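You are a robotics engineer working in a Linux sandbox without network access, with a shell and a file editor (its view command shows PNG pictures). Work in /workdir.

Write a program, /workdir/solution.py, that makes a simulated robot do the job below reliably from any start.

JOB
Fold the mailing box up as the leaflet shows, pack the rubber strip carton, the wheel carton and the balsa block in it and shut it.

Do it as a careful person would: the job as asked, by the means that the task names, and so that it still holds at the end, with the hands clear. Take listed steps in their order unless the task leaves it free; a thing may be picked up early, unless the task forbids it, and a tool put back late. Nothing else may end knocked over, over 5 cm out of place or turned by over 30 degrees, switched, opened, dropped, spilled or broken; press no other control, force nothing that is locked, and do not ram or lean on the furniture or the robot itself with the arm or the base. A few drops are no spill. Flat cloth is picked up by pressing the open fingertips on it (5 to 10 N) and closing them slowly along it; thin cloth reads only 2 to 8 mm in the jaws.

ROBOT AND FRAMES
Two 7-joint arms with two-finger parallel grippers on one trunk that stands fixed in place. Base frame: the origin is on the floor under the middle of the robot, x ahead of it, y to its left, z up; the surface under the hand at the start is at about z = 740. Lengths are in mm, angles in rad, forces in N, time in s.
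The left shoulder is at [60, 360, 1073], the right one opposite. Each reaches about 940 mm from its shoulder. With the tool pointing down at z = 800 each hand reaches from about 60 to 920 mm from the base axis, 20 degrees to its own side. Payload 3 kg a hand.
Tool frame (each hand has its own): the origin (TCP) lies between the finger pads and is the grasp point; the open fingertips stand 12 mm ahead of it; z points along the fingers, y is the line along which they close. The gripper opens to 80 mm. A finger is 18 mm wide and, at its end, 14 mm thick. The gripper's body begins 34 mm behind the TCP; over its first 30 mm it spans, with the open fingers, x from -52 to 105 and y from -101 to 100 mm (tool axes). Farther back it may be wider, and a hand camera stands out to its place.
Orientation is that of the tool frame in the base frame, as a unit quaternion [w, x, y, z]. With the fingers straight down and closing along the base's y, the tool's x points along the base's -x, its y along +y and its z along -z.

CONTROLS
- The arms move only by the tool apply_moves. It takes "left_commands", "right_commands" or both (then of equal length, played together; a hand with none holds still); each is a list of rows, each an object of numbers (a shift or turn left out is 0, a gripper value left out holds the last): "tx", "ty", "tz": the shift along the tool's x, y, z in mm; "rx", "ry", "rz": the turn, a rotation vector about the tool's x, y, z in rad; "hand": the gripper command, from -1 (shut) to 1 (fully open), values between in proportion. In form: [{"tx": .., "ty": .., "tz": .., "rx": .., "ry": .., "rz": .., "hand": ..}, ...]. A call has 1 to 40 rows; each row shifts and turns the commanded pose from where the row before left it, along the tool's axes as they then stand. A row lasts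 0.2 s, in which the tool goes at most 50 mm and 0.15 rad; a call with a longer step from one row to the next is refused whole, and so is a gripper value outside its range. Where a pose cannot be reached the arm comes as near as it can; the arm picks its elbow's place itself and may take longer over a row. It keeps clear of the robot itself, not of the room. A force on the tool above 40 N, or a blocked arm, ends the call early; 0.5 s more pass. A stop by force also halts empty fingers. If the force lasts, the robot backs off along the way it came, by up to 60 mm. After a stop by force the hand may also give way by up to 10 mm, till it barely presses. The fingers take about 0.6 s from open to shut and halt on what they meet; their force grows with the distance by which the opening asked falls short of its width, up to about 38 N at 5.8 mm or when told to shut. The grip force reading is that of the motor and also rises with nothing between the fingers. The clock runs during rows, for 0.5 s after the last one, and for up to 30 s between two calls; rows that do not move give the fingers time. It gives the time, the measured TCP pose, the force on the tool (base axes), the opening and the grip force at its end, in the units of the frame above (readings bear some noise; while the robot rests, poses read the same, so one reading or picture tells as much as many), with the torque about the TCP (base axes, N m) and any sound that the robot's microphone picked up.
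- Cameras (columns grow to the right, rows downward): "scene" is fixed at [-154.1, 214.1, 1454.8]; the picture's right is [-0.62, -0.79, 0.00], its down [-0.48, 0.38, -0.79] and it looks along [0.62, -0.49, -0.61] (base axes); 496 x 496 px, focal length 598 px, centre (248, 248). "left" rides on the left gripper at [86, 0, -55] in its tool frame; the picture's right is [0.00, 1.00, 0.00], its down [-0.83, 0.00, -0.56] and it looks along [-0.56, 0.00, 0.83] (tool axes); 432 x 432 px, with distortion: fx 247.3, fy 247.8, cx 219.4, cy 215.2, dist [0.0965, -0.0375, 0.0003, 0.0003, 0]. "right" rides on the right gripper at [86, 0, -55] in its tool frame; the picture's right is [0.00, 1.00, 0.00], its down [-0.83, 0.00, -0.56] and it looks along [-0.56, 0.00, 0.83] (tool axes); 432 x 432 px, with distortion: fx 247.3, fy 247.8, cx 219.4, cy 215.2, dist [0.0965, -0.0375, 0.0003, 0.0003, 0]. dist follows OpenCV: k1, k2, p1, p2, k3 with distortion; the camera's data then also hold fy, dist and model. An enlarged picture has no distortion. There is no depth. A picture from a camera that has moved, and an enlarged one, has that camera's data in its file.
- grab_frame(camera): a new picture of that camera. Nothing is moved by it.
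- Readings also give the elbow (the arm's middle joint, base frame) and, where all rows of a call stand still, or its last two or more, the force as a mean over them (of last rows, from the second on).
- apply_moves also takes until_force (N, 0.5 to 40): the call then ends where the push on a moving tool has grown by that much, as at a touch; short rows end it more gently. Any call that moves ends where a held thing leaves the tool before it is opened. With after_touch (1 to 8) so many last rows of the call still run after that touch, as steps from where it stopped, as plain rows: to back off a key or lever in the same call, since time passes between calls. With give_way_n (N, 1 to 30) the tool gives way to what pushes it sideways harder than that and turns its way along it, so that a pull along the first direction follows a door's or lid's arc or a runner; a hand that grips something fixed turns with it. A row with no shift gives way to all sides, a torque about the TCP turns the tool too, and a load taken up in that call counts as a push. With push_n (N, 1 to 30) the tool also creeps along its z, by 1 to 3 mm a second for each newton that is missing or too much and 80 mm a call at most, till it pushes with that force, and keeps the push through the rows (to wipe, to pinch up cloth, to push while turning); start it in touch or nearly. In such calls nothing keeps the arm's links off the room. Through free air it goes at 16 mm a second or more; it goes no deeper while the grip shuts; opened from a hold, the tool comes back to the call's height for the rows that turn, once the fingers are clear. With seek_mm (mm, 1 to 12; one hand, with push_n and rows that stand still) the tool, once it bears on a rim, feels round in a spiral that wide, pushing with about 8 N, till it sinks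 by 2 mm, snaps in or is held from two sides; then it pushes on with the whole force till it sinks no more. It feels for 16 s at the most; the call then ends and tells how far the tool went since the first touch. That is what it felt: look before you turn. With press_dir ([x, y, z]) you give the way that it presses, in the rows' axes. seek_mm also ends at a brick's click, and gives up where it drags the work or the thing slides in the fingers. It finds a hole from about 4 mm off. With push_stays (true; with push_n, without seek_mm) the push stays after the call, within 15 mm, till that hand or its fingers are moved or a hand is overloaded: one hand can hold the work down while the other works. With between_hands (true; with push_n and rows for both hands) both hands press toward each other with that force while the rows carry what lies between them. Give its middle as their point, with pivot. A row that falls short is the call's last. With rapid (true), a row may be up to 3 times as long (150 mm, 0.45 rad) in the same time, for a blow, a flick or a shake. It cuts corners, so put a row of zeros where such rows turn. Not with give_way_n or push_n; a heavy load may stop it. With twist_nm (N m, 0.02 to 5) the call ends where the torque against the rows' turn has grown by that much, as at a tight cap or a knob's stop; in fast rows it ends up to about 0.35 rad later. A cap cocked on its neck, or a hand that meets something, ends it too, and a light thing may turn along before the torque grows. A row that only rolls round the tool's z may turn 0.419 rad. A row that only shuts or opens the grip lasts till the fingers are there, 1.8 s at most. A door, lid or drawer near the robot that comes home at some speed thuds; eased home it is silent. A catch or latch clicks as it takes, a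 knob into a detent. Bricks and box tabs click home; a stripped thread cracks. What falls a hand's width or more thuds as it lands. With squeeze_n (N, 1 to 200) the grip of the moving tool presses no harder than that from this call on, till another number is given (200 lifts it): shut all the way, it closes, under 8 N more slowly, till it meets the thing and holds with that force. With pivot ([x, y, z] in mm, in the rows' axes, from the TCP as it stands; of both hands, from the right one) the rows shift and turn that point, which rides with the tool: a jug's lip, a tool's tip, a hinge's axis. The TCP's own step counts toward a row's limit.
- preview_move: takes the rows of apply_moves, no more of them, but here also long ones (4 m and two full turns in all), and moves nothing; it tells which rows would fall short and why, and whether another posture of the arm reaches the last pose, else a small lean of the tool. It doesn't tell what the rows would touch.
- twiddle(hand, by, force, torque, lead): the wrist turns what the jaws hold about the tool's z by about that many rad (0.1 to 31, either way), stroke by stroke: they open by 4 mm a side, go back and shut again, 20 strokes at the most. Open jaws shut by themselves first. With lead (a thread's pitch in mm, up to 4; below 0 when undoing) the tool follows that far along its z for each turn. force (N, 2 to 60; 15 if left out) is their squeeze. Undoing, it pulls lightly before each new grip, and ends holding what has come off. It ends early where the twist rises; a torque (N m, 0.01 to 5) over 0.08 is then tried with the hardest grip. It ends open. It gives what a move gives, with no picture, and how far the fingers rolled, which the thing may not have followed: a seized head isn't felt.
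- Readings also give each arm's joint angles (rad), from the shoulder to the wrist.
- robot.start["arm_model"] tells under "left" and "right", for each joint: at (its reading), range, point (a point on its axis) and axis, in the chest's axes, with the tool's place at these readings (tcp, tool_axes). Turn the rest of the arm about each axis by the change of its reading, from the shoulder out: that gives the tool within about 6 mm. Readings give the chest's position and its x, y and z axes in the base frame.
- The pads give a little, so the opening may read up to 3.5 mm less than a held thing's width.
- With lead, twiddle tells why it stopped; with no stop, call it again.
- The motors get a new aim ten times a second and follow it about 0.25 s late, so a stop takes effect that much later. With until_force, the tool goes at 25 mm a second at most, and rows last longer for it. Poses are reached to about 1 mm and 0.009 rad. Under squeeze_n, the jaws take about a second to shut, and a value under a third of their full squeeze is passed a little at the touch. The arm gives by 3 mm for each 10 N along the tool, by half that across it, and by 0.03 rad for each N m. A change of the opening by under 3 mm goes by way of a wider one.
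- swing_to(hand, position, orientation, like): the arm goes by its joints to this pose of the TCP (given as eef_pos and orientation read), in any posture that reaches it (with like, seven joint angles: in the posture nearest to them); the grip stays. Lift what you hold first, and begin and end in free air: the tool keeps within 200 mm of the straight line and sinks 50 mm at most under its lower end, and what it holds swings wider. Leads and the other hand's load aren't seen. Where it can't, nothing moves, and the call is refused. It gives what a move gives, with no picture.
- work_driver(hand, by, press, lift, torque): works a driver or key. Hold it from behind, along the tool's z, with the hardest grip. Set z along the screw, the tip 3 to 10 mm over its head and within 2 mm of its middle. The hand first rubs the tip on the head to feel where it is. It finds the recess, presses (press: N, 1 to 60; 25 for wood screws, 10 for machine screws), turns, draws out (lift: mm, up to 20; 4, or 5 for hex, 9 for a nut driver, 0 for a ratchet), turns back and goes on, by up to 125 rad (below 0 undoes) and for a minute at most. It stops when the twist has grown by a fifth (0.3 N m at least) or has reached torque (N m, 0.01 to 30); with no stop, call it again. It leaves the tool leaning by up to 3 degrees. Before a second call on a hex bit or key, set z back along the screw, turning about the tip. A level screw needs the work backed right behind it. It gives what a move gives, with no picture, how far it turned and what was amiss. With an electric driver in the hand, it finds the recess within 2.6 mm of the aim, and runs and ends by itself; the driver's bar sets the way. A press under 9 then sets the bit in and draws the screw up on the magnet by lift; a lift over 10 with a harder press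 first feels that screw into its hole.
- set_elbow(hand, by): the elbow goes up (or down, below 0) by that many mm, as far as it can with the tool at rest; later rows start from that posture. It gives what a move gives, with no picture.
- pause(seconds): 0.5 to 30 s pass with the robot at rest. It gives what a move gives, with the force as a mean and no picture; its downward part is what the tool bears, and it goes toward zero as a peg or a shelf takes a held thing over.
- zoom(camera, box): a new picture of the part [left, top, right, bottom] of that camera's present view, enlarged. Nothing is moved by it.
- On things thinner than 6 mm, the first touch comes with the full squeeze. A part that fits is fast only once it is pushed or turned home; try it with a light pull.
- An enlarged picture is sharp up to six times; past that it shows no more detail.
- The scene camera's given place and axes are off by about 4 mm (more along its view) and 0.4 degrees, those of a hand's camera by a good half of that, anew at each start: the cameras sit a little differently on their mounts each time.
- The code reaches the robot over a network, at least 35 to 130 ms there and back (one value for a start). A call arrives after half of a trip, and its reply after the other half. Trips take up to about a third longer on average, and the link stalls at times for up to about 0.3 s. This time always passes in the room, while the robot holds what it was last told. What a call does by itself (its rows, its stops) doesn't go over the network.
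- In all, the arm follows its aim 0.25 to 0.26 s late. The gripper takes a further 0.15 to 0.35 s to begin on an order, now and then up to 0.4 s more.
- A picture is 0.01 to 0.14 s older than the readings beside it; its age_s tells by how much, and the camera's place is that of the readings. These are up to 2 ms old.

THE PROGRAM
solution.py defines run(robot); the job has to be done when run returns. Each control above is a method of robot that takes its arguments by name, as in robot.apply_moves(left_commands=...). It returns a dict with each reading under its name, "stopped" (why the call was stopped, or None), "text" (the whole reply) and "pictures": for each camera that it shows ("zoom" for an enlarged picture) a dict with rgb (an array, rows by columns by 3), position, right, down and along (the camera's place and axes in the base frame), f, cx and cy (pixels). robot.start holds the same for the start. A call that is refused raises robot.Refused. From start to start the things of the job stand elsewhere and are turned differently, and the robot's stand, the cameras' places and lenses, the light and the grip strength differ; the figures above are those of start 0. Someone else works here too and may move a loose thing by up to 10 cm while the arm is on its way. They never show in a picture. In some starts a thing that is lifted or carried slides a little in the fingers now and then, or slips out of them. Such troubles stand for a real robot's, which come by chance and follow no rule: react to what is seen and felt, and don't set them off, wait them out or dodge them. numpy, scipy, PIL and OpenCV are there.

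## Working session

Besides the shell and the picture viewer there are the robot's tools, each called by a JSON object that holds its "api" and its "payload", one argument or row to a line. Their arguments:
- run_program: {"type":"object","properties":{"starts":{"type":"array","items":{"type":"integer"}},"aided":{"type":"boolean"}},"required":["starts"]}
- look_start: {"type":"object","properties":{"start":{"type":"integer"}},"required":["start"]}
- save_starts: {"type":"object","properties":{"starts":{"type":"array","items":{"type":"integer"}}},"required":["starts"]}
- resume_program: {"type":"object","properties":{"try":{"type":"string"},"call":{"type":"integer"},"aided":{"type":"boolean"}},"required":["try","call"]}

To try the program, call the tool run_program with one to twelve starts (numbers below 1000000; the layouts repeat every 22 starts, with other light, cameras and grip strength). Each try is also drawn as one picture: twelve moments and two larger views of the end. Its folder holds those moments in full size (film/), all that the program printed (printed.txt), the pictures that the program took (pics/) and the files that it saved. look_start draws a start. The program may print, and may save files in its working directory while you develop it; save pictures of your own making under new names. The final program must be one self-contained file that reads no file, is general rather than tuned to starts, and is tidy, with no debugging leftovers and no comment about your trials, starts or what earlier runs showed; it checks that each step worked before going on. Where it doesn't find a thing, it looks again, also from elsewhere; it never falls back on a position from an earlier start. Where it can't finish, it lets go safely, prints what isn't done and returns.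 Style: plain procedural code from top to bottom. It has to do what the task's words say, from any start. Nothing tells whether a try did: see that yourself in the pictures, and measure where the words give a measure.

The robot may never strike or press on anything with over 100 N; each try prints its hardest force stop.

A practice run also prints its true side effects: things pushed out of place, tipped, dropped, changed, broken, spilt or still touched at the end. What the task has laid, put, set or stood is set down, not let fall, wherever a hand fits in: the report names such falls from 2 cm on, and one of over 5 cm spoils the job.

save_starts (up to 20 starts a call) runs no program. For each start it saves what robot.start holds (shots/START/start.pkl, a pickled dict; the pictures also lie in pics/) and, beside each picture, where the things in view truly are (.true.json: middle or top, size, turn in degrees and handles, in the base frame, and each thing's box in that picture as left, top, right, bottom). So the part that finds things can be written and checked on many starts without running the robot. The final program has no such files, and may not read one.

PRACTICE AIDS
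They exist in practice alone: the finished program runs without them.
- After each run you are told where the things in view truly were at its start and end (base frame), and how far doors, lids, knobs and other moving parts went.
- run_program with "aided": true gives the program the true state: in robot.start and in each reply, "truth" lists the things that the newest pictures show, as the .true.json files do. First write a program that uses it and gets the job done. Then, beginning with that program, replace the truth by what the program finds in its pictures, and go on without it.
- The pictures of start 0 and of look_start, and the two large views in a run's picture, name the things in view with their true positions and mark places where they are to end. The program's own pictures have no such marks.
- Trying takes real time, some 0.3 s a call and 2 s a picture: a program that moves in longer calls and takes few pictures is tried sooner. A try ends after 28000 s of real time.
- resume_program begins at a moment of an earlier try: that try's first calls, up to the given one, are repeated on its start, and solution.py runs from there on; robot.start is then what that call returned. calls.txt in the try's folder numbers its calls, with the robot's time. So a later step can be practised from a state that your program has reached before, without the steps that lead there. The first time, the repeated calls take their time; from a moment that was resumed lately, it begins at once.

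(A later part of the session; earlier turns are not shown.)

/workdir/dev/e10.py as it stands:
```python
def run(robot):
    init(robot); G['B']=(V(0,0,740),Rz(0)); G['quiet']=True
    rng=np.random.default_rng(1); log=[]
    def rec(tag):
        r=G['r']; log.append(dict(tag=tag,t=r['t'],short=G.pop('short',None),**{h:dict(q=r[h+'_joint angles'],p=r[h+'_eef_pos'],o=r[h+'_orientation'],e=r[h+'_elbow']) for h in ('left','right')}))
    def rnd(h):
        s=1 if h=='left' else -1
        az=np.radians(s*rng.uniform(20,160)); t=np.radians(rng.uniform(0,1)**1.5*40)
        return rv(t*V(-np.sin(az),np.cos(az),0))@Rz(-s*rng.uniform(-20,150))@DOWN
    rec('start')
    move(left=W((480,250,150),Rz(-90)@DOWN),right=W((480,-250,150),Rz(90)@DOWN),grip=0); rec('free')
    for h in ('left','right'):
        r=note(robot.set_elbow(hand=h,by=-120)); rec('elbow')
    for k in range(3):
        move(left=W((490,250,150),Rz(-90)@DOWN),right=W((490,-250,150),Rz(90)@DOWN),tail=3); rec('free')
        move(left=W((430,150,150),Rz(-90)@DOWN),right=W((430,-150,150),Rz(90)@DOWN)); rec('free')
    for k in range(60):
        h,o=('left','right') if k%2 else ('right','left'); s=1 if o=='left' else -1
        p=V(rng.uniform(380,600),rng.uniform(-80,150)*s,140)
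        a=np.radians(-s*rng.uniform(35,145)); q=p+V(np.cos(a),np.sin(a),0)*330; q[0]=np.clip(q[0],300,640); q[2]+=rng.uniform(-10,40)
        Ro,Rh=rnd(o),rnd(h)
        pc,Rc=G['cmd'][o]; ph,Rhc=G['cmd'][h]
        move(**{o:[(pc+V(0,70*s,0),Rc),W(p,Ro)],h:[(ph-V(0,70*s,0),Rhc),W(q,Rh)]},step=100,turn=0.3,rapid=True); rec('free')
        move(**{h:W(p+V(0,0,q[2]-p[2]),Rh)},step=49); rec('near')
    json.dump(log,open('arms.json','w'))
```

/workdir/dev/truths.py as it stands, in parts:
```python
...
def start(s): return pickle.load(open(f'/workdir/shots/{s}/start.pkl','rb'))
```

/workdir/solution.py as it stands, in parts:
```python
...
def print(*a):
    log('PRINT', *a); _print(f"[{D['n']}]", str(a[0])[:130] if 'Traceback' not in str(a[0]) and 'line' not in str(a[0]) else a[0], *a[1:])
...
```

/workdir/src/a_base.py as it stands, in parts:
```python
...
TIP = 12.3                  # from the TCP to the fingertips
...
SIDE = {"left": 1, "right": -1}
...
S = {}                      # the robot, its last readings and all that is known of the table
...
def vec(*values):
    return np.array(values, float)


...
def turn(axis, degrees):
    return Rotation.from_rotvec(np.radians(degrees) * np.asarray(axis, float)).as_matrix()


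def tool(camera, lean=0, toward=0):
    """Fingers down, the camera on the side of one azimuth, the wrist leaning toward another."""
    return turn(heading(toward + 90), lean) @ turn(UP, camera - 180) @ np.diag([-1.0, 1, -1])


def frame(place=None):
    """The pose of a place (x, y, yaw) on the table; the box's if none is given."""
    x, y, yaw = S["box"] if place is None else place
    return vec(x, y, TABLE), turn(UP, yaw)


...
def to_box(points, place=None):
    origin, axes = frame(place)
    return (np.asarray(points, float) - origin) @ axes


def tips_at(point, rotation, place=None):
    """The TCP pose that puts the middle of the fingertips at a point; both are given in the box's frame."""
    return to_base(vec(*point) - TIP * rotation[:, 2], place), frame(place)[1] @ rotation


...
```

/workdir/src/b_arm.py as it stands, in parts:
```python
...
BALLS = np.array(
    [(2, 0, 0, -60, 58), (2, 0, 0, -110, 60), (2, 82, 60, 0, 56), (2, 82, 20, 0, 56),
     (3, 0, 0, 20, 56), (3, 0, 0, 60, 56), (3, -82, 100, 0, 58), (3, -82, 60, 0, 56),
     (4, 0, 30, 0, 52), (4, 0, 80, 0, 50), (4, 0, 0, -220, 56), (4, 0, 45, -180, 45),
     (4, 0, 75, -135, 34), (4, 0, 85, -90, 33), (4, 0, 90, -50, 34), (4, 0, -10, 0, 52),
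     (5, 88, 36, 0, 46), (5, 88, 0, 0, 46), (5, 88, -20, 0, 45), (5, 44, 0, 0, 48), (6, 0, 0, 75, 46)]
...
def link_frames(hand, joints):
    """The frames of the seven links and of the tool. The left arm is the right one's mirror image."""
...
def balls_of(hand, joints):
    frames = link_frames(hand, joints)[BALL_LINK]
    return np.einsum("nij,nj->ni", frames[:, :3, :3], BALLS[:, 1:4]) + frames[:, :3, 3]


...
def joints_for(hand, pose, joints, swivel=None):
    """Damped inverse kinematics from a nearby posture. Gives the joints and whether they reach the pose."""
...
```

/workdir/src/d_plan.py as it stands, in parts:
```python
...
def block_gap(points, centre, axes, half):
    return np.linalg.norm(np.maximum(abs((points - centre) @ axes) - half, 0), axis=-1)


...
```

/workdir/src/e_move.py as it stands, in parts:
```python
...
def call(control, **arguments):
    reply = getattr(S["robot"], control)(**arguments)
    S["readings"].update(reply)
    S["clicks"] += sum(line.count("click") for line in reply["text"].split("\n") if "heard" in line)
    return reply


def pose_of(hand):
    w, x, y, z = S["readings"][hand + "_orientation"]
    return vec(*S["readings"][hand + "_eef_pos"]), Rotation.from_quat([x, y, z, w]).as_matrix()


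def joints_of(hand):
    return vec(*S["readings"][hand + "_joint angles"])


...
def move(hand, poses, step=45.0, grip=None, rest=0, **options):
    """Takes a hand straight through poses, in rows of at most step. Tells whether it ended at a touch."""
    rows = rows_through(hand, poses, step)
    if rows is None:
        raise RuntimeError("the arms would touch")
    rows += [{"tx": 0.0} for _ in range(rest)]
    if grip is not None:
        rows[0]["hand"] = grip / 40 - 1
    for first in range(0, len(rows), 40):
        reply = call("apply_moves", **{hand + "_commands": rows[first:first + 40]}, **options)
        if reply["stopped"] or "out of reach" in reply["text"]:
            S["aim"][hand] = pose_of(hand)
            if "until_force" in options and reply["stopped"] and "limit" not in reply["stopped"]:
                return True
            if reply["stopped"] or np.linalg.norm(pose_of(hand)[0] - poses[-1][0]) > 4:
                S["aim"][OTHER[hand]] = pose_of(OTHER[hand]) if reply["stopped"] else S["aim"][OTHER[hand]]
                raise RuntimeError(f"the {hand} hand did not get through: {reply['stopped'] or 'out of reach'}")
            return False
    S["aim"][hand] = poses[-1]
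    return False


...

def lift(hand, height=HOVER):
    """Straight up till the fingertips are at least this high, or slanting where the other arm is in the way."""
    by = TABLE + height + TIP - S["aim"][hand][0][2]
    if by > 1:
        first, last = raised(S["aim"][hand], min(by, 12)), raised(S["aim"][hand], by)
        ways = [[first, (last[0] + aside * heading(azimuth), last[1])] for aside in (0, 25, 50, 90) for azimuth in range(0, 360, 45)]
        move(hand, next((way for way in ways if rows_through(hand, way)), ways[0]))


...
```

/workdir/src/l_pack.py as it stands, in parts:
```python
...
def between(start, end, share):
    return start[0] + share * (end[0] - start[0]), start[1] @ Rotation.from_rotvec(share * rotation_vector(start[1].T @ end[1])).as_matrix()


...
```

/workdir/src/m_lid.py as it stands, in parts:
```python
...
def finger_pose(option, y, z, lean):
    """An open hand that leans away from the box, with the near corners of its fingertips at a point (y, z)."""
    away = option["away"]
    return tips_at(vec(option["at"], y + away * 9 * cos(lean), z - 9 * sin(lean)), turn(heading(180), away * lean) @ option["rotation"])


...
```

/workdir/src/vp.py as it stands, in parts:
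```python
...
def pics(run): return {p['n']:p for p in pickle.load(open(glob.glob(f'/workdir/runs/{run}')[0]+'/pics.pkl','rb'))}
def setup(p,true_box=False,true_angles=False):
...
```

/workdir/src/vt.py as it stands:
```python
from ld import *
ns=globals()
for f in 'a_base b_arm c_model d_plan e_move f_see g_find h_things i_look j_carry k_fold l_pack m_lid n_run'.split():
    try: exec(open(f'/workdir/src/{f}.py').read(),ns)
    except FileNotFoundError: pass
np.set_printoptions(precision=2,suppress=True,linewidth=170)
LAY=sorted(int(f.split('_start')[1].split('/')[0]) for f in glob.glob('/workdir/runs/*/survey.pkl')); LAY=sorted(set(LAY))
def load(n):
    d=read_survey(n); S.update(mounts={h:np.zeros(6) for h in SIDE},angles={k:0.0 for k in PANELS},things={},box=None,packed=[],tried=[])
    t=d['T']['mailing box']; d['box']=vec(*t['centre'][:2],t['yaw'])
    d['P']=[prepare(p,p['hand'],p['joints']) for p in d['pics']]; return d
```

```bash
cd /workdir/src; for r in 28 29 32 30 23 25 39 40 26; do echo == $r; awk '/===== 8/{f=1} /===== 11/{f=0} f' ../runs/067_start$r/log.txt | grep "PRINT\|=====\|40 N" | grep -v "PRINT.*40 N" | cut -c1-120; done
```

```text
== 28
[235 509s] ===== 8 pack the rubber strip carton
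[248 534s] ===== 9 pack the wheel carton
[253 547s] PRINT pack the wheel carton: the wheel carton is not between the fingers
[260 566s] PRINT pack the wheel carton: the wheel carton has moved
[270 600s] STOP apply_moves stopped in row 4 (right hand): the force on the tool passed its limit at 40 N (the readings 
[279 623s] PRINT pack the wheel carton: the wheel carton is not where it was
[289 657s] STOP apply_moves stopped in row 2 (right hand): the force on the tool passed its limit at 40 N (the readings 
[296 673s] PRINT pack the wheel carton: the wheel carton has moved
[305 701s] STOP apply_moves stopped in row 4 (right hand): the force on the tool passed its limit at 40 N (the readings 
[307 706s] PRINT Not done: pack the wheel carton, pack the balsa block, crease the left wing, crease the right wing, cre
== 29
[194 398s] ===== 8 pack the rubber strip carton
[202 415s] PRINT pack the rubber strip carton: the rubber strip carton is not between the fingers
[211 438s] PRINT pack the rubber strip carton: the rubber strip carton has moved
[230 480s] ===== 9 pack the wheel carton
[241 503s] PRINT pack the wheel carton: the wheel carton has moved
[251 529s] STOP apply_moves stopped in row 13 (left hand): the force on the tool passed its limit at 40 N (the readings 
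[260 552s] PRINT pack the wheel carton: the wheel carton has moved
[276 587s] PRINT pack the wheel carton: the wheel carton does not lie in the box
[281 601s] PRINT pack the wheel carton: the wheel carton has moved
[286 619s] PRINT pack the wheel carton: the wheel carton has moved
[296 644s] PRINT pack the wheel carton: the wheel carton is not where it was
[297 649s] PRINT Not done: pack the wheel carton, pack the balsa block, crease the left wing, crease the right wing, cre
== 32
[269 598s] ===== 8 pack the rubber strip carton
[277 615s] STOP apply_moves stopped in row 7 (right hand): the force on the tool passed its limit at 40 N (the readings 
[284 630s] PRINT pack the rubber strip carton: the rubber strip carton has moved
[299 664s] ===== 9 pack the wheel carton
[304 674s] PRINT pack the wheel carton: the wheel carton is not between the fingers
[311 690s] PRINT pack the wheel carton: the wheel carton has moved
[317 701s] PRINT pack the wheel carton: the wheel carton has moved
[332 728s] ===== 10 pack the balsa block
== 30
[222 444s] ===== 8 pack the rubber strip carton
[234 469s] PRINT pack the rubber strip carton: the rubber strip carton does not lie in the box
[249 501s] ===== 9 pack the wheel carton
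[261 526s] ===== 10 pack the balsa block
[268 544s] PRINT pack the balsa block: the left hand did not get through: stopped in row 9 (left hand): the held thing l
[275 559s] PRINT pack the balsa block: the balsa block has moved
== 23
[316 613s] ===== 8 pack the rubber strip carton
[337 646s] ===== 9 pack the wheel carton
[345 661s] PRINT pack the wheel carton: the wheel carton has moved
[359 691s] PRINT pack the wheel carton: the wheel carton has moved
[374 721s] ===== 10 pack the balsa block
== 25
[226 465s] ===== 8 pack the rubber strip carton
[239 489s] ===== 9 pack the wheel carton
[251 516s] ===== 10 pack the balsa block
== 39
[294 606s] ===== 8 pack the rubber strip carton
[294 606s] PRINT pack the rubber strip carton: no posture of the arms reaches there
[297 629s] PRINT pack the rubber strip carton: no posture of the arms reaches there
[300 654s] PRINT pack the rubber strip carton: no posture of the arms reaches there
[303 675s] PRINT pack the rubber strip carton: no posture of the arms reaches there
[306 696s] PRINT pack the rubber strip carton: no posture of the arms reaches there
[309 718s] PRINT pack the rubber strip carton: no posture of the arms reaches there
[312 741s] PRINT pack the rubber strip carton: no posture of the arms reaches there
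[313 759s] PRINT Not done: pack the rubber strip carton, pack the wheel carton, pack the balsa block, crease the left wi
== 40
[308 621s] ===== 8 pack the rubber strip carton
[321 646s] ===== 9 pack the wheel carton
[333 666s] ===== 10 pack the balsa block
== 26
[264 551s] ===== 8 pack the rubber strip carton
[277 576s] ===== 9 pack the wheel carton
[288 600s] ===== 10 pack the balsa block
```

```bash
cd /workdir/src; ./lg 067_start28 248 307 150 | sed 's/| o .*//' 
```

```text
248 thing rubber strip carton [471.5 -291.2 8.] score 0.76 err [8.5 -32.2] 2
248 done pack the rubber strip carton cpu 2 LS90 RS89 LF90 RF90 LB94 RB93 FW89 WT82 IW97 [1.4 0.2] yaw 0.6
248 ===== 9 pack the wheel carton
248 go r180 l-
250 thing wheel carton [324. -630. 184.] score 0.65 err [0. -2.] -2
251 r [-190 -301 35] F [0 0 0] w 65 
252 r [-191 -301 6] F [0 0 0] w 65 
253 r [-191 -301 6] F [0 0 0] w 0 
253 PRINT pack the wheel carton: the wheel carton is not between the fingers
254 r [-192 -301 130] F [0 0 0] w 0 
254 go l0@0,120 r-
257 fit True (179, 183) moved [1.8 0.2 0.4] [-0.5 0.2] yaw 0.2
257 go r0 l-
260 thing wheel carton [286. -560. 188.] score 0.27 err [1. 0.] 0
260 PRINT pack the wheel carton: the wheel carton has moved
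260 go l-90@0,120 r-
263 fit True (146, 147) moved [-0.1 -0.1 -0.] [-0.3 0.3] yaw 0.2
263 go r60 l-
266 thing wheel carton [286. -564. 188.] score 0.45 err [1. -4.] 0
267 r [-223 -225 35] F [0 0 0] w 6 
268 r [-223 -225 32] F [1 0 2] w 6 
269 r [-223 -225 32] F [-3 2 7] w 6 
270 STOP apply_moves stopped in row 4 (right hand): the force on the tool passed its limit at 40 N (the readings are from after the
270 r [-202 -216 32] F [-1 -1 1] w 6 
270 PRINT pack the wheel carton: the right hand did not get through: stopped in row 4 (right hand): the force on the tool passed its limit at 40 N (th
271 r [-202 -215 135] F [0 0 1] w 6 
271 go l-180@0,120 r-
274 fit True (177, 183) moved [0.7 1.2 0.1] [-1.1 -0.7] yaw 0.1
274 go r0 l-
277 thing wheel carton None score 0.11
277 go r-180@361,-515 l-
279 thing wheel carton [300. -552. 184.] score 0.50 err [2. 1.] -4
279 PRINT pack the wheel carton: the wheel carton is not where it was
279 go l0@0,120 r-
282 fit True (178, 183) moved [-0.2 -1.2 -0.] [-0.8 0.4] yaw 0.1
282 go r60 l-
285 thing wheel carton [298. -556. 188.] score 0.58 err [0. -3.] 0
286 r [-210 -219 36] F [0 0 0] w 6 
287 r [-211 -220 32] F [0 0 4] w 6 
288 r [-211 -220 32] F [1 1 8] w 6 
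289 STOP apply_moves stopped in row 2 (right hand): the force on the tool passed its limit at 40 N (the readings are from after the
289 r [-208 -218 32] F [1 0 1] w 6 
289 PRINT pack the wheel carton: the right hand did not get through: stopped in row 2 (right hand): the force on the tool passed its limit at 40 N (th
290 r [-208 -219 135] F [0 -1 0] w 6 
290 go l-90@0,120 r-
293 fit True (146, 147) moved [-0.4 0.4 -0.] [-0.5 -0.] yaw 0.1
293 go r180 l-
296 thing wheel carton [300. -554. 188.] score 0.50 err [-1. -3.] 0
296 PRINT pack the wheel carton: the wheel carton has moved
296 go l-180@0,120 r-
299 fit True (176, 183) moved [0.6 0.7 0.1] [-1.2 -0.7] yaw 0.1
299 go r60 l-
302 thing wheel carton [300. -554. 188.] score 0.61 err [-1. -3.] 0
303 r [-210 -214 36] F [-1 1 0] w 6 
304 r [-210 -216 32] F [-1 1 9] w 6 
305 STOP apply_moves stopped in row 4 (right hand): the force on the tool passed its limit at 40 N (the readings are from after the
305 r [-192 -219 32] F [-1 1 2] w 6 
305 PRINT pack the wheel carton: the right hand did not get through: stopped in row 4 (right hand): the force on the tool passed its limit at 40 N (th
305 FAILED pack the wheel carton cpu 41 LS90 RS89 LF90 RF90 LB94 RB93 FW89 WT82 IW97 [-1.2 -0.7] yaw 0.1
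306 r [-191 -219 133] F [0 -1 0] w 6 
306 go l- r-
307 PRINT Not done: pack the wheel carton, pack the balsa block, crease the left wing, crease the right wing, crease the flap, shut the lid
```

```bash
cd /workdir/src; ./lg 067_start29 194 262 150 | sed 's/| o .*//'; ./lg 067_start32 269 318 150 | sed 's/| o .*//' 
```

```text
194 l [96 51 130] F [0 0 0] w 30 
194 done roll in the front wall cpu 2 LS89 RS90 LF90 RF90 LB95 RB93 FW89 WT81 IW98 [-0.9 0.1] yaw -0.3
194 ===== 8 pack the rubber strip carton
194 go l180 r-
199 thing rubber strip carton [790. 120. 300.] score 0.45 err [2. -2.] -1
200 l [208 -78 36] F [0 0 1] w 65 
201 l [209 -78 6] F [0 0 0] w 65 
202 l [209 -78 7] F [0 0 0] w 0 
202 PRINT pack the rubber strip carton: the rubber strip carton is not between the fingers
203 l [209 -78 130] F [0 0 -1] w 0 
203 go r0@0,45 l-
207 fit True (181, 183) moved [-1.6 0.9 -0.3] [0.1 -1.4] yaw 0.0
207 go l0 r-
211 thing rubber strip carton [746. 48. 300.] score 0.39 err [2. 0.] -1
211 PRINT pack the rubber strip carton: the rubber strip carton has moved
211 go r90@0,45 l-
216 fit True (138, 140) moved [-1.3 0.9 0.1] [0.8 -2.9] yaw -0.0
216 go l180 r-
221 thing rubber strip carton [746. 46. 300.] score 0.36 err [2. -2.] -1
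222 l [136 -122 35] F [-1 0 -2] w 65 
223 l [136 -122 7] F [-1 0 0] w 65 
224 l [136 -122 7] F [-1 0 0] w 44 
225 l [-1 47 65] F [0 0 0] w 44 
226 l [-2 47 27] F [0 0 0] w 44 
227 STOP apply_moves stopped in row 8 (left hand): the force on the tool changed by as much as was asked; the commanded pose now li
227 l [-3 47 10] F [0 -1 0] w 44 
228 l [-2 48 10] F [1 1 0] w 51 
229 l [0 47 129] F [1 0 -1] w 51 
230 thing rubber strip carton [566.3 98.2 32.] score 0.74 err [23.3 -26.8] 1
230 done pack the rubber strip carton cpu 10 LS89 RS90 LF90 RF90 LB95 RB93 FW89 WT81 IW98 [0.8 -2.9] yaw -0.0
230 ===== 9 pack the wheel carton
230 go r30 l-
234 thing wheel carton [844. -42. 136.] score 0.85 err [-2. 0.] 2
235 r [185 -255 32] F [0 -1 0] w 7 
236 r [185 -251 30] F [0 0 2] w 7 
237 r [186 -251 29] F [0 -1 4] w 7 
238 r [186 -251 29] F [0 -1 7] w 7 
239 r [176 -57 26] F [0 -1 0] w 6 
240 r [130 -60 139] F [1 0 0] w 6 
241 thing wheel carton [815. 19. 136.] score 0.70 err [-1. 0.] 1
241 PRINT pack the wheel carton: the wheel carton has moved
241 go l90@0,120 r-
244 fit True (146, 147) moved [2. -3.2 -0.2] [0.6 0.9] yaw 0.1
244 go l-30 r-
246 thing wheel carton [815. 19. 136.] score 0.86 err [-1. 0.] 1
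247 l [192 -183 33] F [-1 0 0] w 7 
248 l [191 -183 30] F [0 0 2] w 7 
249 l [191 -183 29] F [-1 2 6] w 7 
250 l [191 -183 29] F [1 -2 6] w 7 
251 STOP apply_moves stopped in row 13 (left hand): the force on the tool passed its limit at 40 N (the readings are from after the
251 l [62 -176 29] F [0 0 1] w 7 
251 PRINT pack the wheel carton: the left hand did not get through: stopped in row 13 (left hand): the force on the tool passed its limit at 40 N (the
252 l [62 -175 132] F [1 0 0] w 7 
252 go r0@0,120 l-
256 fit True (182, 183) moved [-0.7 2.4 0.1] [-0. -1.5] yaw 0.0
256 go l0 r-
260 thing wheel carton [735. -20. 144.] score 0.37 err [-2. -1.] 2
260 PRINT pack the wheel carton: the wheel carton has moved
260 go r90@0,120 l-
269 l [-97 52 130] F [0 0 0] w 30 
269 done roll in the front wall cpu 1 LS90 RS89 LF90 RF90 LB95 RB95 FW89 WT81 IW98 [-0.3 1.6] yaw 0.4
269 ===== 8 pack the rubber strip carton
269 go r180 l-
273 thing rubber strip carton [636. -514. 248.] score 0.67 err [0. 0.] 2
274 r [62 -366 32] F [1 0 1] w 7 
275 r [63 -367 28] F [-1 0 3] w 7 
276 r [63 -367 28] F [0 -1 9] w 7 
277 STOP apply_moves stopped in row 7 (right hand): the force on the tool passed its limit at 40 N (the readings are from after the
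277 r [20 -406 28] F [0 0 1] w 7 
277 PRINT pack the rubber strip carton: the right hand did not get through: stopped in row 7 (right hand): the force on the tool passed its limit at 4
278 r [18 -404 129] F [0 1 0] w 7 
278 go l-90@0,45 r-
281 fit True (138, 139) moved [-1.1 1. -0.] [0.3 0.2] yaw 0.5
281 go r0 l-
284 thing rubber strip carton [616. -565. 244.] score 0.64 err [-2. -2.] -3
284 PRINT pack the rubber strip carton: the rubber strip carton has moved
284 go l0@0,45 r-
287 fit True (180, 183) moved [0.1 -0.8 0.] [0.6 0.9] yaw 0.5
287 go r0 l-
290 thing rubber strip carton [616. -565. 248.] score 0.75 err [-2. -2.] 1
291 r [21 -406 37] F [0 0 0] w 64 
292 r [21 -409 7] F [-1 0 0] w 64 
293 r [21 -409 7] F [0 0 0] w 44 
294 r [-3 48 64] F [0 1 -1] w 44 
295 r [-3 48 26] F [0 0 0] w 44 
296 STOP apply_moves stopped in row 8 (right hand): the force on the tool changed by as much as was asked; the commanded pose now l
296 r [-3 48 10] F [-1 0 0] w 44 
297 r [-3 48 10] F [1 0 0] w 51 
298 r [-3 48 130] F [0 0 0] w 51 
299 thing rubber strip carton [423.2 -187.7 24.] score 0.78 err [15.2 -29.7] 0
299 done pack the rubber strip carton cpu 9 LS90 RS89 LF90 RF90 LB95 RB95 FW89 WT81 IW98 [0.6 0.9] yaw 0.5
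299 ===== 9 pack the wheel carton
299 go r180 l-
301 thing wheel carton [528. -510. 100.] score 0.69 err [-2. -1.] 1
302 r [-38 -319 36] F [1 0 0] w 65 
303 r [-37 -321 8] F [0 0 0] w 65 
304 r [-37 -321 8] F [0 -1 1] w 0 
304 PRINT pack the wheel carton: the wheel carton is not between the fingers
305 r [-40 -321 130] F [0 -1 0] w 0 
305 go l90@0,120 r-
308 fit True (145, 147) moved [0.3 -0.7 0.1] [0.6 1.7] yaw 0.4
308 go r180 l-
311 thing wheel carton [474. -452. 108.] score 0.15 err [4. -23.] 14
311 PRINT pack the wheel carton: the wheel carton has moved
311 go l-90@0,120 r-
314 fit True (146, 147) moved [-0.4 0.4 0.] [0.7 1.2] yaw 0.4
314 go r180 l-
317 thing wheel carton [468. -428. 92.] score 0.54 err [-2. 1.] -2
317 PRINT pack the wheel carton: the wheel carton has moved
317 go l0@0,120 r-
```

```bash
cd /workdir/src; ls ../runs/067_start30; tail -5 ../runs/067_start30/printed.txt | cut -c1-300; ./lg 067_start30 222 292 150 | sed 's/| o .*//'; cat why.py
```

```text
calls.txt
film
film.png
log.txt
pics
pics.pkl
printed.txt
solution.py
state01.pkl
state02.pkl
state03.pkl
state04.pkl
state05.pkl
state06.pkl
state07.pkl
state08.pkl
state09.pkl
state10.pkl
state11.pkl
state12.pkl
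state13.pkl
state14.pkl
state15.pkl
survey.pkl
[461] shut the lid: the box is not to be seen
[469] shut the lid: the right hand did not get through: stopped in row 3 (right hand): the force on the tool passed its limit at 40 N (t
[478] shut the lid: the box is not where it was
[481] Not done: shut the lid
t 954.1 LS90 RS90 LF90 RF90 LB92 RB95 FW89 WT92 IW87 BW37 LID37 LW77 RW95 FL55
222 l [94 51 130] F [0 0 -1] w 30 
222 done roll in the front wall cpu 6 LS89 RS90 LF90 RF90 LB95 RB95 FW89 WT80 IW99 [0.1 -0.4] yaw 0.5
222 ===== 8 pack the rubber strip carton
222 go l0 r-
225 thing rubber strip carton [450. -220. 84.] score 0.56 err [0. 2.] -2
226 l [-136 -354 37] F [-1 0 0] w 65 
227 l [-136 -355 6] F [0 1 0] w 65 
228 l [-136 -355 6] F [1 0 0] w 44 
229 l [-4 46 65] F [0 1 -1] w 44 
230 l [-4 45 25] F [-1 0 -1] w 44 
231 STOP apply_moves stopped in row 8 (left hand): the force on the tool changed by as much as was asked; the commanded pose now li
231 l [-4 47 9] F [0 -1 0] w 44 
232 l [-4 48 9] F [1 1 0] w 52 
233 l [-3 50 125] F [1 0 0] w 52 
234 thing rubber strip carton [514. 233.2 188.] score 0.65 err [2. 35.2] -3
234 PRINT pack the rubber strip carton: the rubber strip carton does not lie in the box
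234 go r0@0,45 l-
237 fit True (179, 183) moved [-1.4 0.1 0.1] [1.5 -0.7] yaw 0.4
237 thing rubber strip carton [512. 199.2 8.] score 0.85 err [-0. 1.2] -3
237 go l180 r-
240 thing rubber strip carton [522. 199.2 12.] score 0.75 err [10. 1.2] 1
241 l [4 45 33] F [0 0 0] w 65 
242 l [6 46 6] F [0 -1 -1] w 65 
243 l [6 46 6] F [0 -1 0] w 44 
244 l [-4 45 65] F [-1 1 0] w 44 
245 l [-3 48 26] F [0 0 4] w 44 
246 STOP apply_moves stopped in row 7 (left hand): the force on the tool changed by as much as was asked; the commanded pose now li
246 l [-4 47 15] F [1 1 1] w 44 
247 l [-4 48 15] F [0 0 0] w 51 
248 l [-6 48 129] F [0 0 0] w 51 
249 thing rubber strip carton [508.5 177.3 20.] score 0.72 err [4.5 -20.7] 10
249 done pack the rubber strip carton cpu 8 LS92 RS90 LF90 RF90 LB94 RB95 FW89 WT80 IW99 [-2.6 -1.] yaw 0.4
249 ===== 9 pack the wheel carton
249 go r0 l-
252 thing wheel carton [640. -182. 240.] score 0.75 err [-1. 0.] 1
253 r [59 -346 34] F [1 0 0] w 66 
254 r [58 -349 6] F [0 1 1] w 66 
255 r [58 -349 7] F [0 0 0] w 44 
256 r [-44 -15 63] F [0 -1 -1] w 44 
257 r [-44 -16 26] F [0 0 -1] w 44 
258 STOP apply_moves stopped in row 8 (right hand): the force on the tool changed by as much as was asked; the commanded pose now l
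258 r [-44 -14 9] F [1 0 1] w 44 
259 r [-44 -15 9] F [0 -1 -1] w 51 
260 r [-45 -10 131] F [-1 0 0] w 51 
261 thing wheel carton [516.4 127.3 96.] score 0.68 err [34.4 -4.7] -3
261 done pack the wheel carton cpu 3 LS92 RS90 LF90 RF90 LB94 RB95 FW89 WT80 IW99 [-2.6 -1.] yaw 0.4
261 ===== 10 pack the balsa block
261 go l0 r-
264 thing balsa block [498. -122. 4.] score 0.42 err [0. 0.] -2
265 l [-71 -266 33] F [-1 0 1] w 55 
266 l [-71 -267 5] F [0 0 0] w 55 
267 l [-71 -267 6] F [0 -1 0] w 35 
268 STOP apply_moves stopped in row 9 (left hand): the held thing left the tool; the commanded pose is now the measured one
268 l [-17 -134 66] F [0 1 0] w 0 
268 PRINT pack the balsa block: the left hand did not get through: stopped in row 9 (left hand): the held thing left the tool; the commanded pose is n
269 l [-18 -138 128] F [1 1 0] w 0 
269 go r0@0,120 l-
273 fit True (177, 183) moved [-3.2 -0.4 0.] [0.6 -1.1] yaw 0.4
273 thing balsa block [422.7 8. 80.] score 0.13 err [-81.3 80.] 65
273 go r0 l-
275 thing balsa block [502.7 -72. 16.] score 0.80 err [-1.3 0.] 1
275 PRINT pack the balsa block: the balsa block has moved
275 go l90@0,120 r-
278 fit True (133, 147) moved [0.8 -1.9 -0.] [0.2 0.9] yaw 0.4
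278 go l180 r-
280 thing balsa block [504.7 -72. 12.] score 0.51 err [0.7 0.] -3
281 l [-55 -215 34] F [0 0 -1] w 55 
282 l [-54 -217 6] F [0 0 0] w 55 
283 l [-54 -217 6] F [0 0 0] w 35 
284 l [32 -26 64] F [-1 -1 0] w 35 
285 l [32 -23 25] F [0 1 0] w 35 
286 STOP apply_moves stopped in row 8 (left hand): the force on the tool changed by as much as was asked; the commanded pose now li
286 l [31 -25 9] F [-1 0 1] w 35 
287 l [31 -25 9] F [0 0 0] w 41 
288 l [31 -23 129] F [1 0 0] w 41 
289 thing balsa block None score 0.06
289 done pack the balsa block cpu 6 LS92 RS90 LF90 RF90 LB94 RB95 FW90 WT80 IW99 [0.2 0.9] yaw 0.4
289 ===== 11 crease the left wing
289 go r-90@181 l90@23,245
import sys,time; sys.path.insert(0,'/workdir/src')
exec(open('/workdir/src/vt.py').read())
def bare():
    S.update(mounts={h:np.zeros(6) for h in SIDE},angles={k:0.0 for k in PANELS},things={},box=vec(480,-100,0),packed=[],folded={},clutter=[],table=np.full(MAP_SHAPE,99.))
def name(o): return str(round(np.degrees(np.arctan2(*o['rotation'][1::-1,0]))))+(f"@{o['at']}" if 'at' in o else '')+(f"@{o['point'][0]:.0f},{o['point'][1]:.0f}" if 'point' in o else '')
def why(works,holds):
    for h in SIDE:
        W=[(o,postures(h,o)) for o in works]; H=[(o,postures(OTHER[h],o)) for o in holds]
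        print(' worker',h,[(name(o),round(max([w[0] for w in p],default=-99))) for o,p in W]); print('   holder',[(name(o),round(max([w[0] for w in p],default=-99))) for o,p in H])
        for o,p in W:
            if p: print('     ',name(o),[round(max([arm_gap(a[2][:,None],b[2]) for a in p for b in q],default=-99)) for _,q in H])
```

```bash
cd /workdir/src; sed -n 143,150p ../runs/067_start41/calls.txt | cut -c1-400; ./lg 067_start41 136 153 171 | cut -c1-150; ./lg 067_start27 252 262 171 | cut -c1-150;  ./lg 067_start23 534 546 171 | cut -c1-150
```

```text
143 306.5 s apply_moves
144 307.9 s apply_moves
145 312.7 s apply_moves
146 313.5 s apply_moves
147 314.3 s apply_moves
148 315.1 s apply_moves
149 315.9 s apply_moves
150 316.7 s apply_moves
138 fit True (68, 89) moved [-0.9 -0.2 -0.2] [-0.5 0.1] yaw 0.4
139 r [0.9 -62.2 7.] F [-0.3 -0.4 1.] w 20.0 | o [0.1 -0.6 -0.1] | LS80 RS82 LF87 RF87 LB95 RB-12 | [-0.5 0.1] yaw 0.4
140 r [0. -59.3 3.3] F [1.4 0.3 4.1] w 20.0 | o [0.5 -0.1 -0.1] | LS81 LF89 | [-1.5 -0.1] yaw 0.4
141 r [0.2 -59.4 3.2] F [-2. 1.9 12.9] w 20.0 | o [-0.6 -1. 0.7] | | [-0.5 0.1] yaw 0.4
142 r [0.2 -59.4 3.1] F [-2. 2.5 16.4] w 20.0 | o [-0.3 0. -0.1] | | [-0.5 0.1] yaw 0.4
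143 r [0.3 -59.4 3.1] F [-1.7 1. 18.] w 20.0 | o [-0.1 -0.6 -1.] | | [-0.5 0.1] yaw 0.4
144 l [133.2 108.6 27.5] F [-0. 0.2 0.5] w 0.0 | o [-1.9 1.9 18.] | LF87 | [-0.5 0.1] yaw 0.4
145 l [53.9 72. 30.2] F [1.2 1.4 0.4] w 0.0 | o [-1.1 0.9 17.3] | RS92 RB118 | [-0.5 0.1] yaw 0.4
145 PRINT fold in the right back ear: the left hand did not get through: out of reach
146 l [54.1 72. 30.4] F [0. -0.2 -0.1] w 0.0 | o [-0.8 0.7 16.5] | RS91 RB117 | [-0.5 0.1] yaw 0.4
146 PRINT fold in the right back ear: the left hand did not get through: out of reach
147 l [54.1 72. 30.4] F [0.3 0.7 -0.2] w 0.0 | o [-1.5 1.5 17.5] | | [-0.5 0.1] yaw 0.4
147 PRINT fold in the right back ear: the left hand did not get through: out of reach
148 l [54.1 72. 30.4] F [0.2 0.6 0.8] w 0.0 | o [-2.2 0.9 16.9] | | [-0.5 0.1] yaw 0.4
148 PRINT fold in the right back ear: the left hand did not get through: out of reach
149 l [54.1 72. 30.4] F [1. 0.7 0.3] w 0.0 | o [-1.4 1.5 16.8] | | [-0.5 0.1] yaw 0.4
149 PRINT fold in the right back ear: the left hand did not get through: out of reach
150 l [54.1 72. 30.4] F [-1.3 0.4 0.5] w 0.0 | o [-1.2 0.8 16.9] | | [-0.5 0.1] yaw 0.4
150 PRINT fold in the right back ear: the left hand did not get through: out of reach
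151 l [54.1 72. 30.4] F [0.6 0.8 0.] w 0.0 | o [-0.7 1. 17.1] | | [-0.5 0.1] yaw 0.4
151 PRINT fold in the right back ear: the left hand did not get through: out of reach
151 FAILED fold in the right back ear cpu 2 LS81 RS91 LF87 RF87 LB95 RB117 [-0.5 0.1] yaw 0.4
152 l [54.1 72. 30.4] F [-1. 0.9 -1.] w 0.0 | o [-0.1 0.2 17.5] | LB94 | [-0.5 0.1] yaw 0.4
152 PRINT withdraw the hands: the left hand did not get through: out of reach
152 PRINT Not done: fold in the right back ear, roll in the front wall, pack the rubber strip carton, pack the wheel carton, pack the balsa block, cre
252 r [-25.9 -72.6 8.1] F [-0.2 3. 3.6] w 44.1 | o [1.2 1.8 18.6] | LS90 RS90 LF90 RF90 LB96 RB93 FW90 WT98 IW58 | [2.7 3.6] yaw -0.3
253 r [-25.2 -75.8 10.3] F [-1.4 -2.9 9.7] w 8.8 | o [1.7 -0.4 18.6] | RS91 WT71 IW109 | [3.6 0.7] yaw 0.7
254 r [-22.7 -75.5 9.3] F [3.4 0.9 3.8] w 9.2 | o [0.1 -1.5 19.] | RS90 WT72 IW108 | [3.6 0.7] yaw 0.7
255 r [-22.9 -75.4 9.3] F [2.3 -3.9 8.2] w 9.2 | o [0.9 -0.2 17.5] | | [3.6 0.7] yaw -0.3
256 r [-22.8 -75.3 8.9] F [4.9 -3.9 12.1] w 9.2 | o [1.1 -0.7 19.3] | WT76 IW105 | [3.6 0.7] yaw -0.3
257 SOUND heard: click, click
257 r [-22.9 -75.4 8.1] F [2.8 -4.2 16.2] w 9.2 | o [1.2 -1. 17.7] | WT80 IW100 | [3.6 0.7] yaw -0.3
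258 r [-23.2 -75.5 8.4] F [0.4 -0.5 -0.8] w 26.2 | o [0.8 -0.7 18.6] | FW89 IW99 | [3.6 0.7] yaw -0.3
259 r [-38.2 -70.5 81.] F [0.2 -0.7 0.7] w 26.2 | o [0.1 -1.1 17.8] | | [3.6 0.7] yaw -0.3
259 PRINT roll in the front wall: the right hand did not get through: out of reach
260 r [-38.4 -70.2 81.3] F [-0.6 -0.8 0.1] w 26.2 | o [-0.5 -0.8 18.1] | | [3.6 0.7] yaw -0.3
260 PRINT roll in the front wall: the right hand did not get through: out of reach
261 r [-38.4 -70.3 81.3] F [0.1 -0.1 -0.4] w 26.2 | o [0.9 -1.4 17.9] | | [3.6 0.7] yaw -0.3
261 PRINT roll in the front wall: the right hand did not get through: out of reach
262 r [-38.4 -70.3 81.3] F [0.1 0.3 -0.5] w 26.2 | o [0.8 -1. 18.6] | | [3.6 0.7] yaw -0.3
262 PRINT roll in the front wall: the right hand did not get through: out of reach
534 fit True (61, 62) moved [1.7 1.8 0.2] [-1.2 -1.7] yaw -0.5
534 go l-90@-125 r-90@-25
538 fit True (47, 62) moved [0. -1.6 -0.1] [-0.5 -0.2] yaw -0.4
539 r [-24.6 -99.6 33.1] F [-0.9 -0. 0.3] w 79.9 | o [0.4 0.1 0.2] | LS90 RS90 LF90 RF90 LB89 RB89 FW89 WT81 IW98 BW50 LID50 LW88 RW94 FL48 | [-0.5 -0
540 r [-24.7 -86.9 33.2] F [-0.9 -0.4 -0.3] w 79.9 | o [0.5 -0.3 0.2] | | [-0.1 0.7] yaw -0.4
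541 l [-124.6 313.8 21.8] F [0.1 -0.3 0.5] w 79.5 | o [0.3 -0.1 0.5] | BW49 | [-0.1 0.7] yaw -0.4
542 l [-124.6 283.4 26.4] F [-0.1 -0.1 -0.2] w 79.5 | o [0.8 -0.4 -0.2] | | [-0.1 0.7] yaw -0.4
543 l [-125.1 163.9 149.4] F [-0.1 0.5 -0.5] w 79.5 | o [0.1 -0.6 0.6] | | [-0.1 0.7] yaw -0.4
544 l [-124.8 305. 88.3] F [0.8 0.5 -0.4] w 79.5 | o [0. 1.1 0.1] | | [-0.1 0.7] yaw -0.4
544 PRINT shut the lid: the left hand did not get through: out of reach
545 l [-124.4 304.2 88.2] F [0.2 0.7 -0.2] w 79.5 | o [0. 0.8 -0.2] | | [-0.1 0.7] yaw -0.4
545 PRINT shut the lid: the left hand did not get through: out of reach
546 l [-124.4 304.2 88.2] F [0.2 -0.2 0.] w 79.5 | o [0.4 -0.9 -0.9] | | [-0.1 0.7] yaw -0.4
546 PRINT shut the lid: the left hand did not get through: out of reach
```

```bash
cd /workdir/src; cat > /tmp/probe.py <<'E'

def run(robot):
    np.set_printoptions(precision=2, suppress=True, linewidth=200)
    S.update(robot=robot, readings=dict(robot.start), clicks=0)
    S["aim"] = {hand: pose_of(hand) for hand in SIDE}
    print(robot.start['text'][:700])
    def gap():
        a,b=balls_of('left',joints_of('left')),balls_of('right',joints_of('right'))
        g=np.linalg.norm(a[:,None]-b[None],axis=-1)-BALLS[:,4,None]-BALLS[:,4]
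        i,j=np.unravel_index(g.argmin(),g.shape); print('gap',g.min(),BALLS[i],BALLS[j],joints_of('left'),joints_of('right'))
    gap()
    def pv(h,d):
        R=pose_of(h)[1]; t=vec(*d)@R
        r=robot.preview_move(**{h+'_commands':[dict(tx=t[0]/4,ty=t[1]/4,tz=t[2]/4)]*4}); print(h,d,r['text'][:260].replace('\n',' '))
    for d in ((0,0,40),(40,0,0),(-40,0,0),(0,40,0),(0,-40,0)): pv('left',d)
    for d in ((0,0,40),(0,-40,20)): pv('right',d)
    R=pose_of('left')[1]; t=vec(0,0,10)@R
    r=call('apply_moves',left_commands=[dict(tx=t[0],ty=t[1],tz=t[2])]*3); print(r['text'][:400]); gap()
    for by in (-30,60):
        r=call('set_elbow',hand='left',by=by); print(r['text'][:200]); gap(); pv('left',(0,0,40))
E
cat a_base.py b_arm.py e_move.py /tmp/probe.py | sed 's/height=HOVER/height=130/' > ../solution.py
```

```text
(no output)
```

{"api": "resume_program", "payload": {
  "try": "067_start41",
  "call": 145
}}

```text
start 41: the program ran to its end; ended at 316 s after 12 calls; force stops 0; side effects: spares pack is still touched; spares pack right back ear is still touched; picture: runs/068_start41/film.png
truly, at the start (base frame, mm): mailing box middle [595.0, 86.0, 741.0], turned 78.0 degrees; rubber strip carton middle [860.0, 123.0, 754.0], turned 51.0 degrees; mailing box inside top [594.0, 86.0, 743.0], turned 78.0 degrees; wheel carton middle [892.0, -113.0, 753.0], turned -139.0 degrees; balsa block middle [807.0, -181.0, 752.0], turned 24.0 degrees; mailing box left side middle [570.0, -30.0, 741.0], turned to 0.0 degrees (shut 90.0, open 0.0); mailing box left front ear middle [672.0, -52.0, 741.0], turned to -0.0 degrees (shut 90.0, open 0.0); mailing box right back ear middle [522.0, 224.0, 741.0], turned to 0.0 degrees (shut 90.0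, open 0.0); mailing box left back ear middle [471.0, -9.0, 741.0], turned to 0.0 degrees (shut 90.0, open 0.0); mailing box right side middle [621.0, 203.0, 741.0], turned to 0.0 degrees (shut 90.0, open 0.0); mailing box right lid wing middle [422.0, 235.0, 741.0], turned to 0.0 degrees (shut 90.0, open 0.0); mailing box back wall middle [496.0, 108.0, 741.0], turned to -0.0 degrees (shut 90.0, open 0.0); mailing box lid middle [402.0, 128.0, 741.0], turned to -0.0 degrees (shut 90.0, open 0.0); mailing box front wall middle [695.0, 65.0, 741.0], turned to -0.0 degrees (shut 90.0, open 0.0); mailing box wall top middle [720.0, 59.0, 741.0], turned to -0.0 degrees (shut 90.0, open 0.0); mailing box right front ear middle [722.0, 180.0, 741.0], turned to -0.0 degrees (shut 90.0, open 0.0)
truly, at the end (base frame, mm): mailing box middle [598.0, 85.0, 741.0], turned 81.0 degrees; rubber strip carton middle [860.0, 123.0, 754.0], turned 51.0 degrees; mailing box inside top [596.0, 85.0, 743.0], turned 81.0 degrees; wheel carton middle [892.0, -113.0, 753.0], turned -139.0 degrees; balsa block middle [807.0, -181.0, 752.0], turned 24.0 degrees; mailing box right back ear middle [546.0, 170.0, 766.0], turned to 114.3 degrees (shut 90.0, open 0.0); mailing box front wall middle [698.0, 68.0, 742.0], turned to 0.2 degrees (shut 90.0, open 0.0); mailing box wall top middle [724.0, 64.0, 742.0], turned to -0.0 degrees (shut 90.0, open 0.0); mailing box right front ear middle [686.0, 141.0, 767.0], turned to 87.1 degrees (shut 90.0, open 0.0); mailing box back wall middle [498.0, 101.0, 741.0], turned to 0.0 degrees (shut 90.0, open 0.0); mailing box left front ear middle [662.0, 1.0, 768.0], turned to 87.1 degrees (shut 90.0, open 0.0); mailing box right side middle [614.0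, 182.0, 764.0], turned to 84.6 degrees (shut 90.0, open 0.0); mailing box inner wall middle [749.0, 60.0, 742.0], turned to -0.0 degrees (shut 90.0, open 0.0); mailing box left side middle [582.0, -14.0, 764.0], turned to 81.2 degrees (shut 90.0, open 0.0); mailing box left back ear middle [513.0, 23.0, 768.0], turned to 94.6 degrees (shut 90.0, open 0.0); mailing box lid middle [402.0, 117.0, 741.0], turned to -0.0 degrees (shut 90.0, open 0.0)
truly, parts that move: mailing box left side turns from 90 (shut) to 0 (open) degrees: 0 at the start, 0 to 144.8 on the way, 81.2 at the end; mailing box left front ear turns from 90 (shut) to 0 (open) degrees: -0 at the start, -24.5 to 146.3 on the way, 87.1 at the end; mailing box right back ear turns from 90 (shut) to 0 (open) degrees: 0 at the start, -27.9 to 117.5 on the way, 114.3 at the end; mailing box left back ear turns from 90 (shut) to 0 (open) degrees: 0 at the start, -24.5 to 158.3 on the way, 94.6 at the end; mailing box right side turns from 90 (shut) to 0 (open) degrees: 0 at the start, 0 to 146.4 on the way, 84.6 at the end; mailing box right lid wing turns from 90 (shut) to 0 (open) degrees: 0 at the start, 0 to 0.2 on the way, 0.1 at the end; mailing box back wall turns from 90 (shut) to 0 (open) degrees: -0 at the start, -0.6 to 0.1 on the way, 0 at the end; mailing box lid turns from 90 (shut) to 0 (open) degrees: -0 at the start, -0.1 to 0.4 on the way, -0 at the end
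 last pose from here; it does with the tool turned by [-0.524, 0.087, 0.0] rad about the base axes)
left (40, 0, 0) left hand would fall short: row 1, 2, 3, 4 (row 1: the arm would meet the other arm; short by 10.0 mm and 0.0 rad; another posture of the arm reaches the last pose)
left (-40, 0, 0) every row is in reach
left (0, 40, 0) every row is in reach
left (0, -40, 0) left hand would fall short: row 1, 2, 3, 4 (row 1: the arm would meet the other arm; short by 10.0 mm and 0.0 rad; no clear posture reaches the last pose from here; it does with the tool turned by [-0.087, -0.524, 0.0] rad about the base axes)
right (0, 0, 40) every row is in reach
right (0, -40, 20) every row is in reach
t: 313.9
left_eef_pos: [536.2, 150.3, 782.7]
left_orientation: [0.0, 0.082, 0.997, 0.0]
left_ft_force: [-1.0, 0.6, 0.5]
left_ft_torque: [0.01, 0.04, 0.0]
left_grip_width: 0.2
left_grasp_force: 30.3
left_joint angles: [-0.607, 0.822, 0.948, 2.21, -1.114, 0.724, 0.976]
left_elbow: [315.5, 456.5, 1252.4]
left hand out of reach, approached as far as the arm can: row 1 (row 1: the arm would meet the ot
gap 17.212654447685154 [  5.  88. -20.   0.  45.] [ 4.  0. 80.  0. 50.] [-0.61  0.82  0.95  2.21 -1.11  0.72  0.98] [ 0.05  1.32  0.92  1.22 -1.06  1.08 -1.92]
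t: 314.9
left_eef_pos: [536.1, 150.1, 782.8]
left_orientation: [0.0, 0.083, 0.997, 0.0]
left_ft_force: [0.0, 0.5, -0.1]
left_ft_torque: [0.03, 0.0, 0.01]
left_grip_width: 0.2
left_grasp_force: 30.0
le
gap 16.617029918987967 [  5.  88. -20.   0.  45.] [ 4.  0. 80.  0. 50.] [-0.71  0.95  1.06  2.2  -1.25  0.85  1.03] [ 0.05  1.32  0.92  1.22 -1.06  1.08 -1.92]
left (0, 0, 40) left hand would fall short: row 1, 2, 3, 4 (row 1: the arm would meet the other arm; short by 10.0 mm and 0.0 rad; no clear posture reaches the last pose from here; it does with the tool turned by [-0.524, 0.087, 0.0] rad about the base axes)
t: 316.2
left_eef_pos: [536.1, 150.5, 782.7]
left_orientation: [-0.001, 0.082, 0.997, -0.001]
left_ft_force: [0.4, 0.5, -0.2]
left_ft_torque: [0.02, 0.06, -0.02]
left_grip_width: 0.2
left_grasp_force:
gap 18.264862173446616 [  5.  88. -20.   0.  45.] [ 4.  0. 80.  0. 50.] [-0.47  0.7   0.8   2.23 -0.94  0.6   0.89] [ 0.05  1.32  0.92  1.22 -1.06  1.08 -1.92]
left (0, 0, 40) left hand would fall short: row 1, 2, 3, 4 (row 1: the arm would meet the other arm; short by 10.0 mm and 0.0 rad; no clear posture reaches the last pose from here; it does with the tool turned by [-0.524, 0.087, 0.0] rad about the base axes)
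```

```bash
cd /workdir/src; head -12 ../runs/068_start41/printed.txt | cut -c1-300; grep " go " ../runs/067_start27/log.txt | tail -2; cat > /tmp/g27.py <<'E'
exec(open('/workdir/src/vp.py').read())
def pairs(a,b,k=4):
    g=np.linalg.norm(a[:,None]-b[None],axis=-1)-BALLS[:,4,None]-BALLS[:,4]
    for f in np.argsort(g.ravel())[:k]:
        i,j=np.unravel_index(f,g.shape); print('  ',round(g[i,j]),BALLS[i],BALLS[j])
A=pics('067_start27'); n=max(A); p=A[n]; setup(p,True); print(n,S['box'])
J=dict(p['joints'])
def walk(h,pose):
    F=link_frames(h,J[h])[7]; s=(F[:3,3],F[:3,:3])
    for k in np.linspace(0,1,12): J[h]=joints_for(h,between(s,pose,k),J[h])[0]
for h in SIDE: print(h,to_box(link_frames(h,J[h])[7][:3,3]),J[h])
Rl=frame()[1].T@link_frames('left',J['left'])[7][:3,:3]; Rr=frame()[1].T@link_frames('right',J['right'])[7][:3,:3]
tl=to_box(link_frames('left',J['left'])[7][:3,3]+TIP*link_frames('left',J['left'])[7][:3,2])
walk('left',tips_at((tl[0],tl[1],22),Rl)); walk('right',tips_at((-38,-70,81),Rr@turn((0,1,0),15)))
print(J); pairs(balls_of('left',J['left']),balls_of('right',J['right']))
A=pics('067_start23'); n=max(A); p=A[n]; setup(p,True); print(n,S['box']); J=dict(p['joints'])
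walk('right',finger_pose(dict(at=-25,away=-1,rotation=tool(-90)),-80.5,39,40))
w=dict(at=-125,away=1,rotation=tool(-90))
for q in ((305,21,0),(156,150,0),(255,100,0),(297,91,18)): walk('left',finger_pose(w,*q))
print(J); b=balls_of('left',J['left']); pairs(b,balls_of('right',J['right']),1)
for k in range(4,len(b)): print(BALLS[k],b[k],round(np.hypot(b[k,0]-60,b[k,1]-360)-BALLS[k,4]), round(block_gap(b[k],vec(60,360,900),np.eye(3),vec(105,105,230))-BALLS[k,4])) if np.hypot(b[k,0]-60,b[k,1]-360)<290 else 0
E
python3 /tmp/g27.py
```

```text
t: 312.7
left_eef_pos: [536.2, 150.1, 782.5]
left_orientation: [-0.001, 0.082, 0.997, 0.0]
left_ft_force: [-1.2, 0.8, -0.8]
left_ft_torque: [-0.02, 0.02, -0.01]
left_grip_width: 0.2
left_grasp_force: 30.2
left_joint angles: [-0.607, 0.822, 0.948, 2.208, -1.112, 0.726, 0.976]
left_elbow: [315.5, 456.5, 1252.4]
left hand out of reach, approached as far as the arm can: row 21 (row 21: the arm would meet the other arm; short by 7.0 mm and 0.0 rad)
right_eef_pos: [656.8, 76.0, 755.3]
right_orientation: [-0.002, 0.997, -0.081, 0.002]
[216 447s] go l90@0,45 r-
[219 454s] go r0@-25 l90@96,50
223 [518. 188. -17.]
left [ 96.01  52.33 141.81] [-0.79  0.72  1.03  2.05 -0.5   0.78 -1.35]
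right [ -23.79 -202.66  142.05] [-0.44  0.64  1.2   2.26 -0.85  0.83 -1.5 ]
{'left': array([-0.63,  0.89,  0.82,  2.01, -0.65,  0.62, -1.31]), 'right': array([ 0.15,  0.82,  0.87,  1.87, -1.15,  0.94, -1.19])}
   28 [ 4.  0. 80.  0. 50.] [  7.   0. -81. -80.  25.]
   42 [ 4.  0. 80.  0. 50.] [  7.   0. -81. -59.  25.]
   44 [ 4.  0. 80.  0. 50.] [  7.   0. -49. -80.  25.]
   45 [ 4.  0. 80.  0. 50.] [ 6.  0.  0. 75. 46.]
538 [611. -29.  23.]
{'left': array([-1.5 ,  1.06,  1.36,  2.84, -1.66,  0.71, -2.98]), 'right': array([-0.51,  0.99,  0.81,  1.86,  0.02,  0.72, -1.88])}
   330 [  7.  86.   0. -58.  22.] [  7. -38.   0. -60.  19.]
[ 4.  0. 30.  0. 52.] [ 301.23  339.66 1008.64] 190 84
[ 4.  0. 80.  0. 50.] [ 252.87  327.21 1006.21] 146 38
[   4.    0.    0. -220.   56.] [ 278.05  527.61 1124.56] 219 73
[   4.    0.   45. -180.   45.] [ 244.01  483.6  1101.56] 177 36
[   4.    0.   75. -135.   34.] [ 225.67  439.21 1076.68] 150 27
[  4.   0.  85. -90.  33.] [ 226.68  399.8  1052.79] 138 29
[  4.   0.  90. -50.  34.] [ 231.33  365.74 1031.73] 137 32
[  4.   0. -10.   0.  52.] [ 339.93  349.61 1010.59] 228 123
[ 5. 44.  0.  0. 48.] [ 340.06  306.39 1023.54] 237 127
[  7.   0.  81. -59.  25.] [293.22 191.89 896.22] 262 118
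[  7.   0.  81. -80.  25.] [290.68 197.86 916.19] 257 113
```

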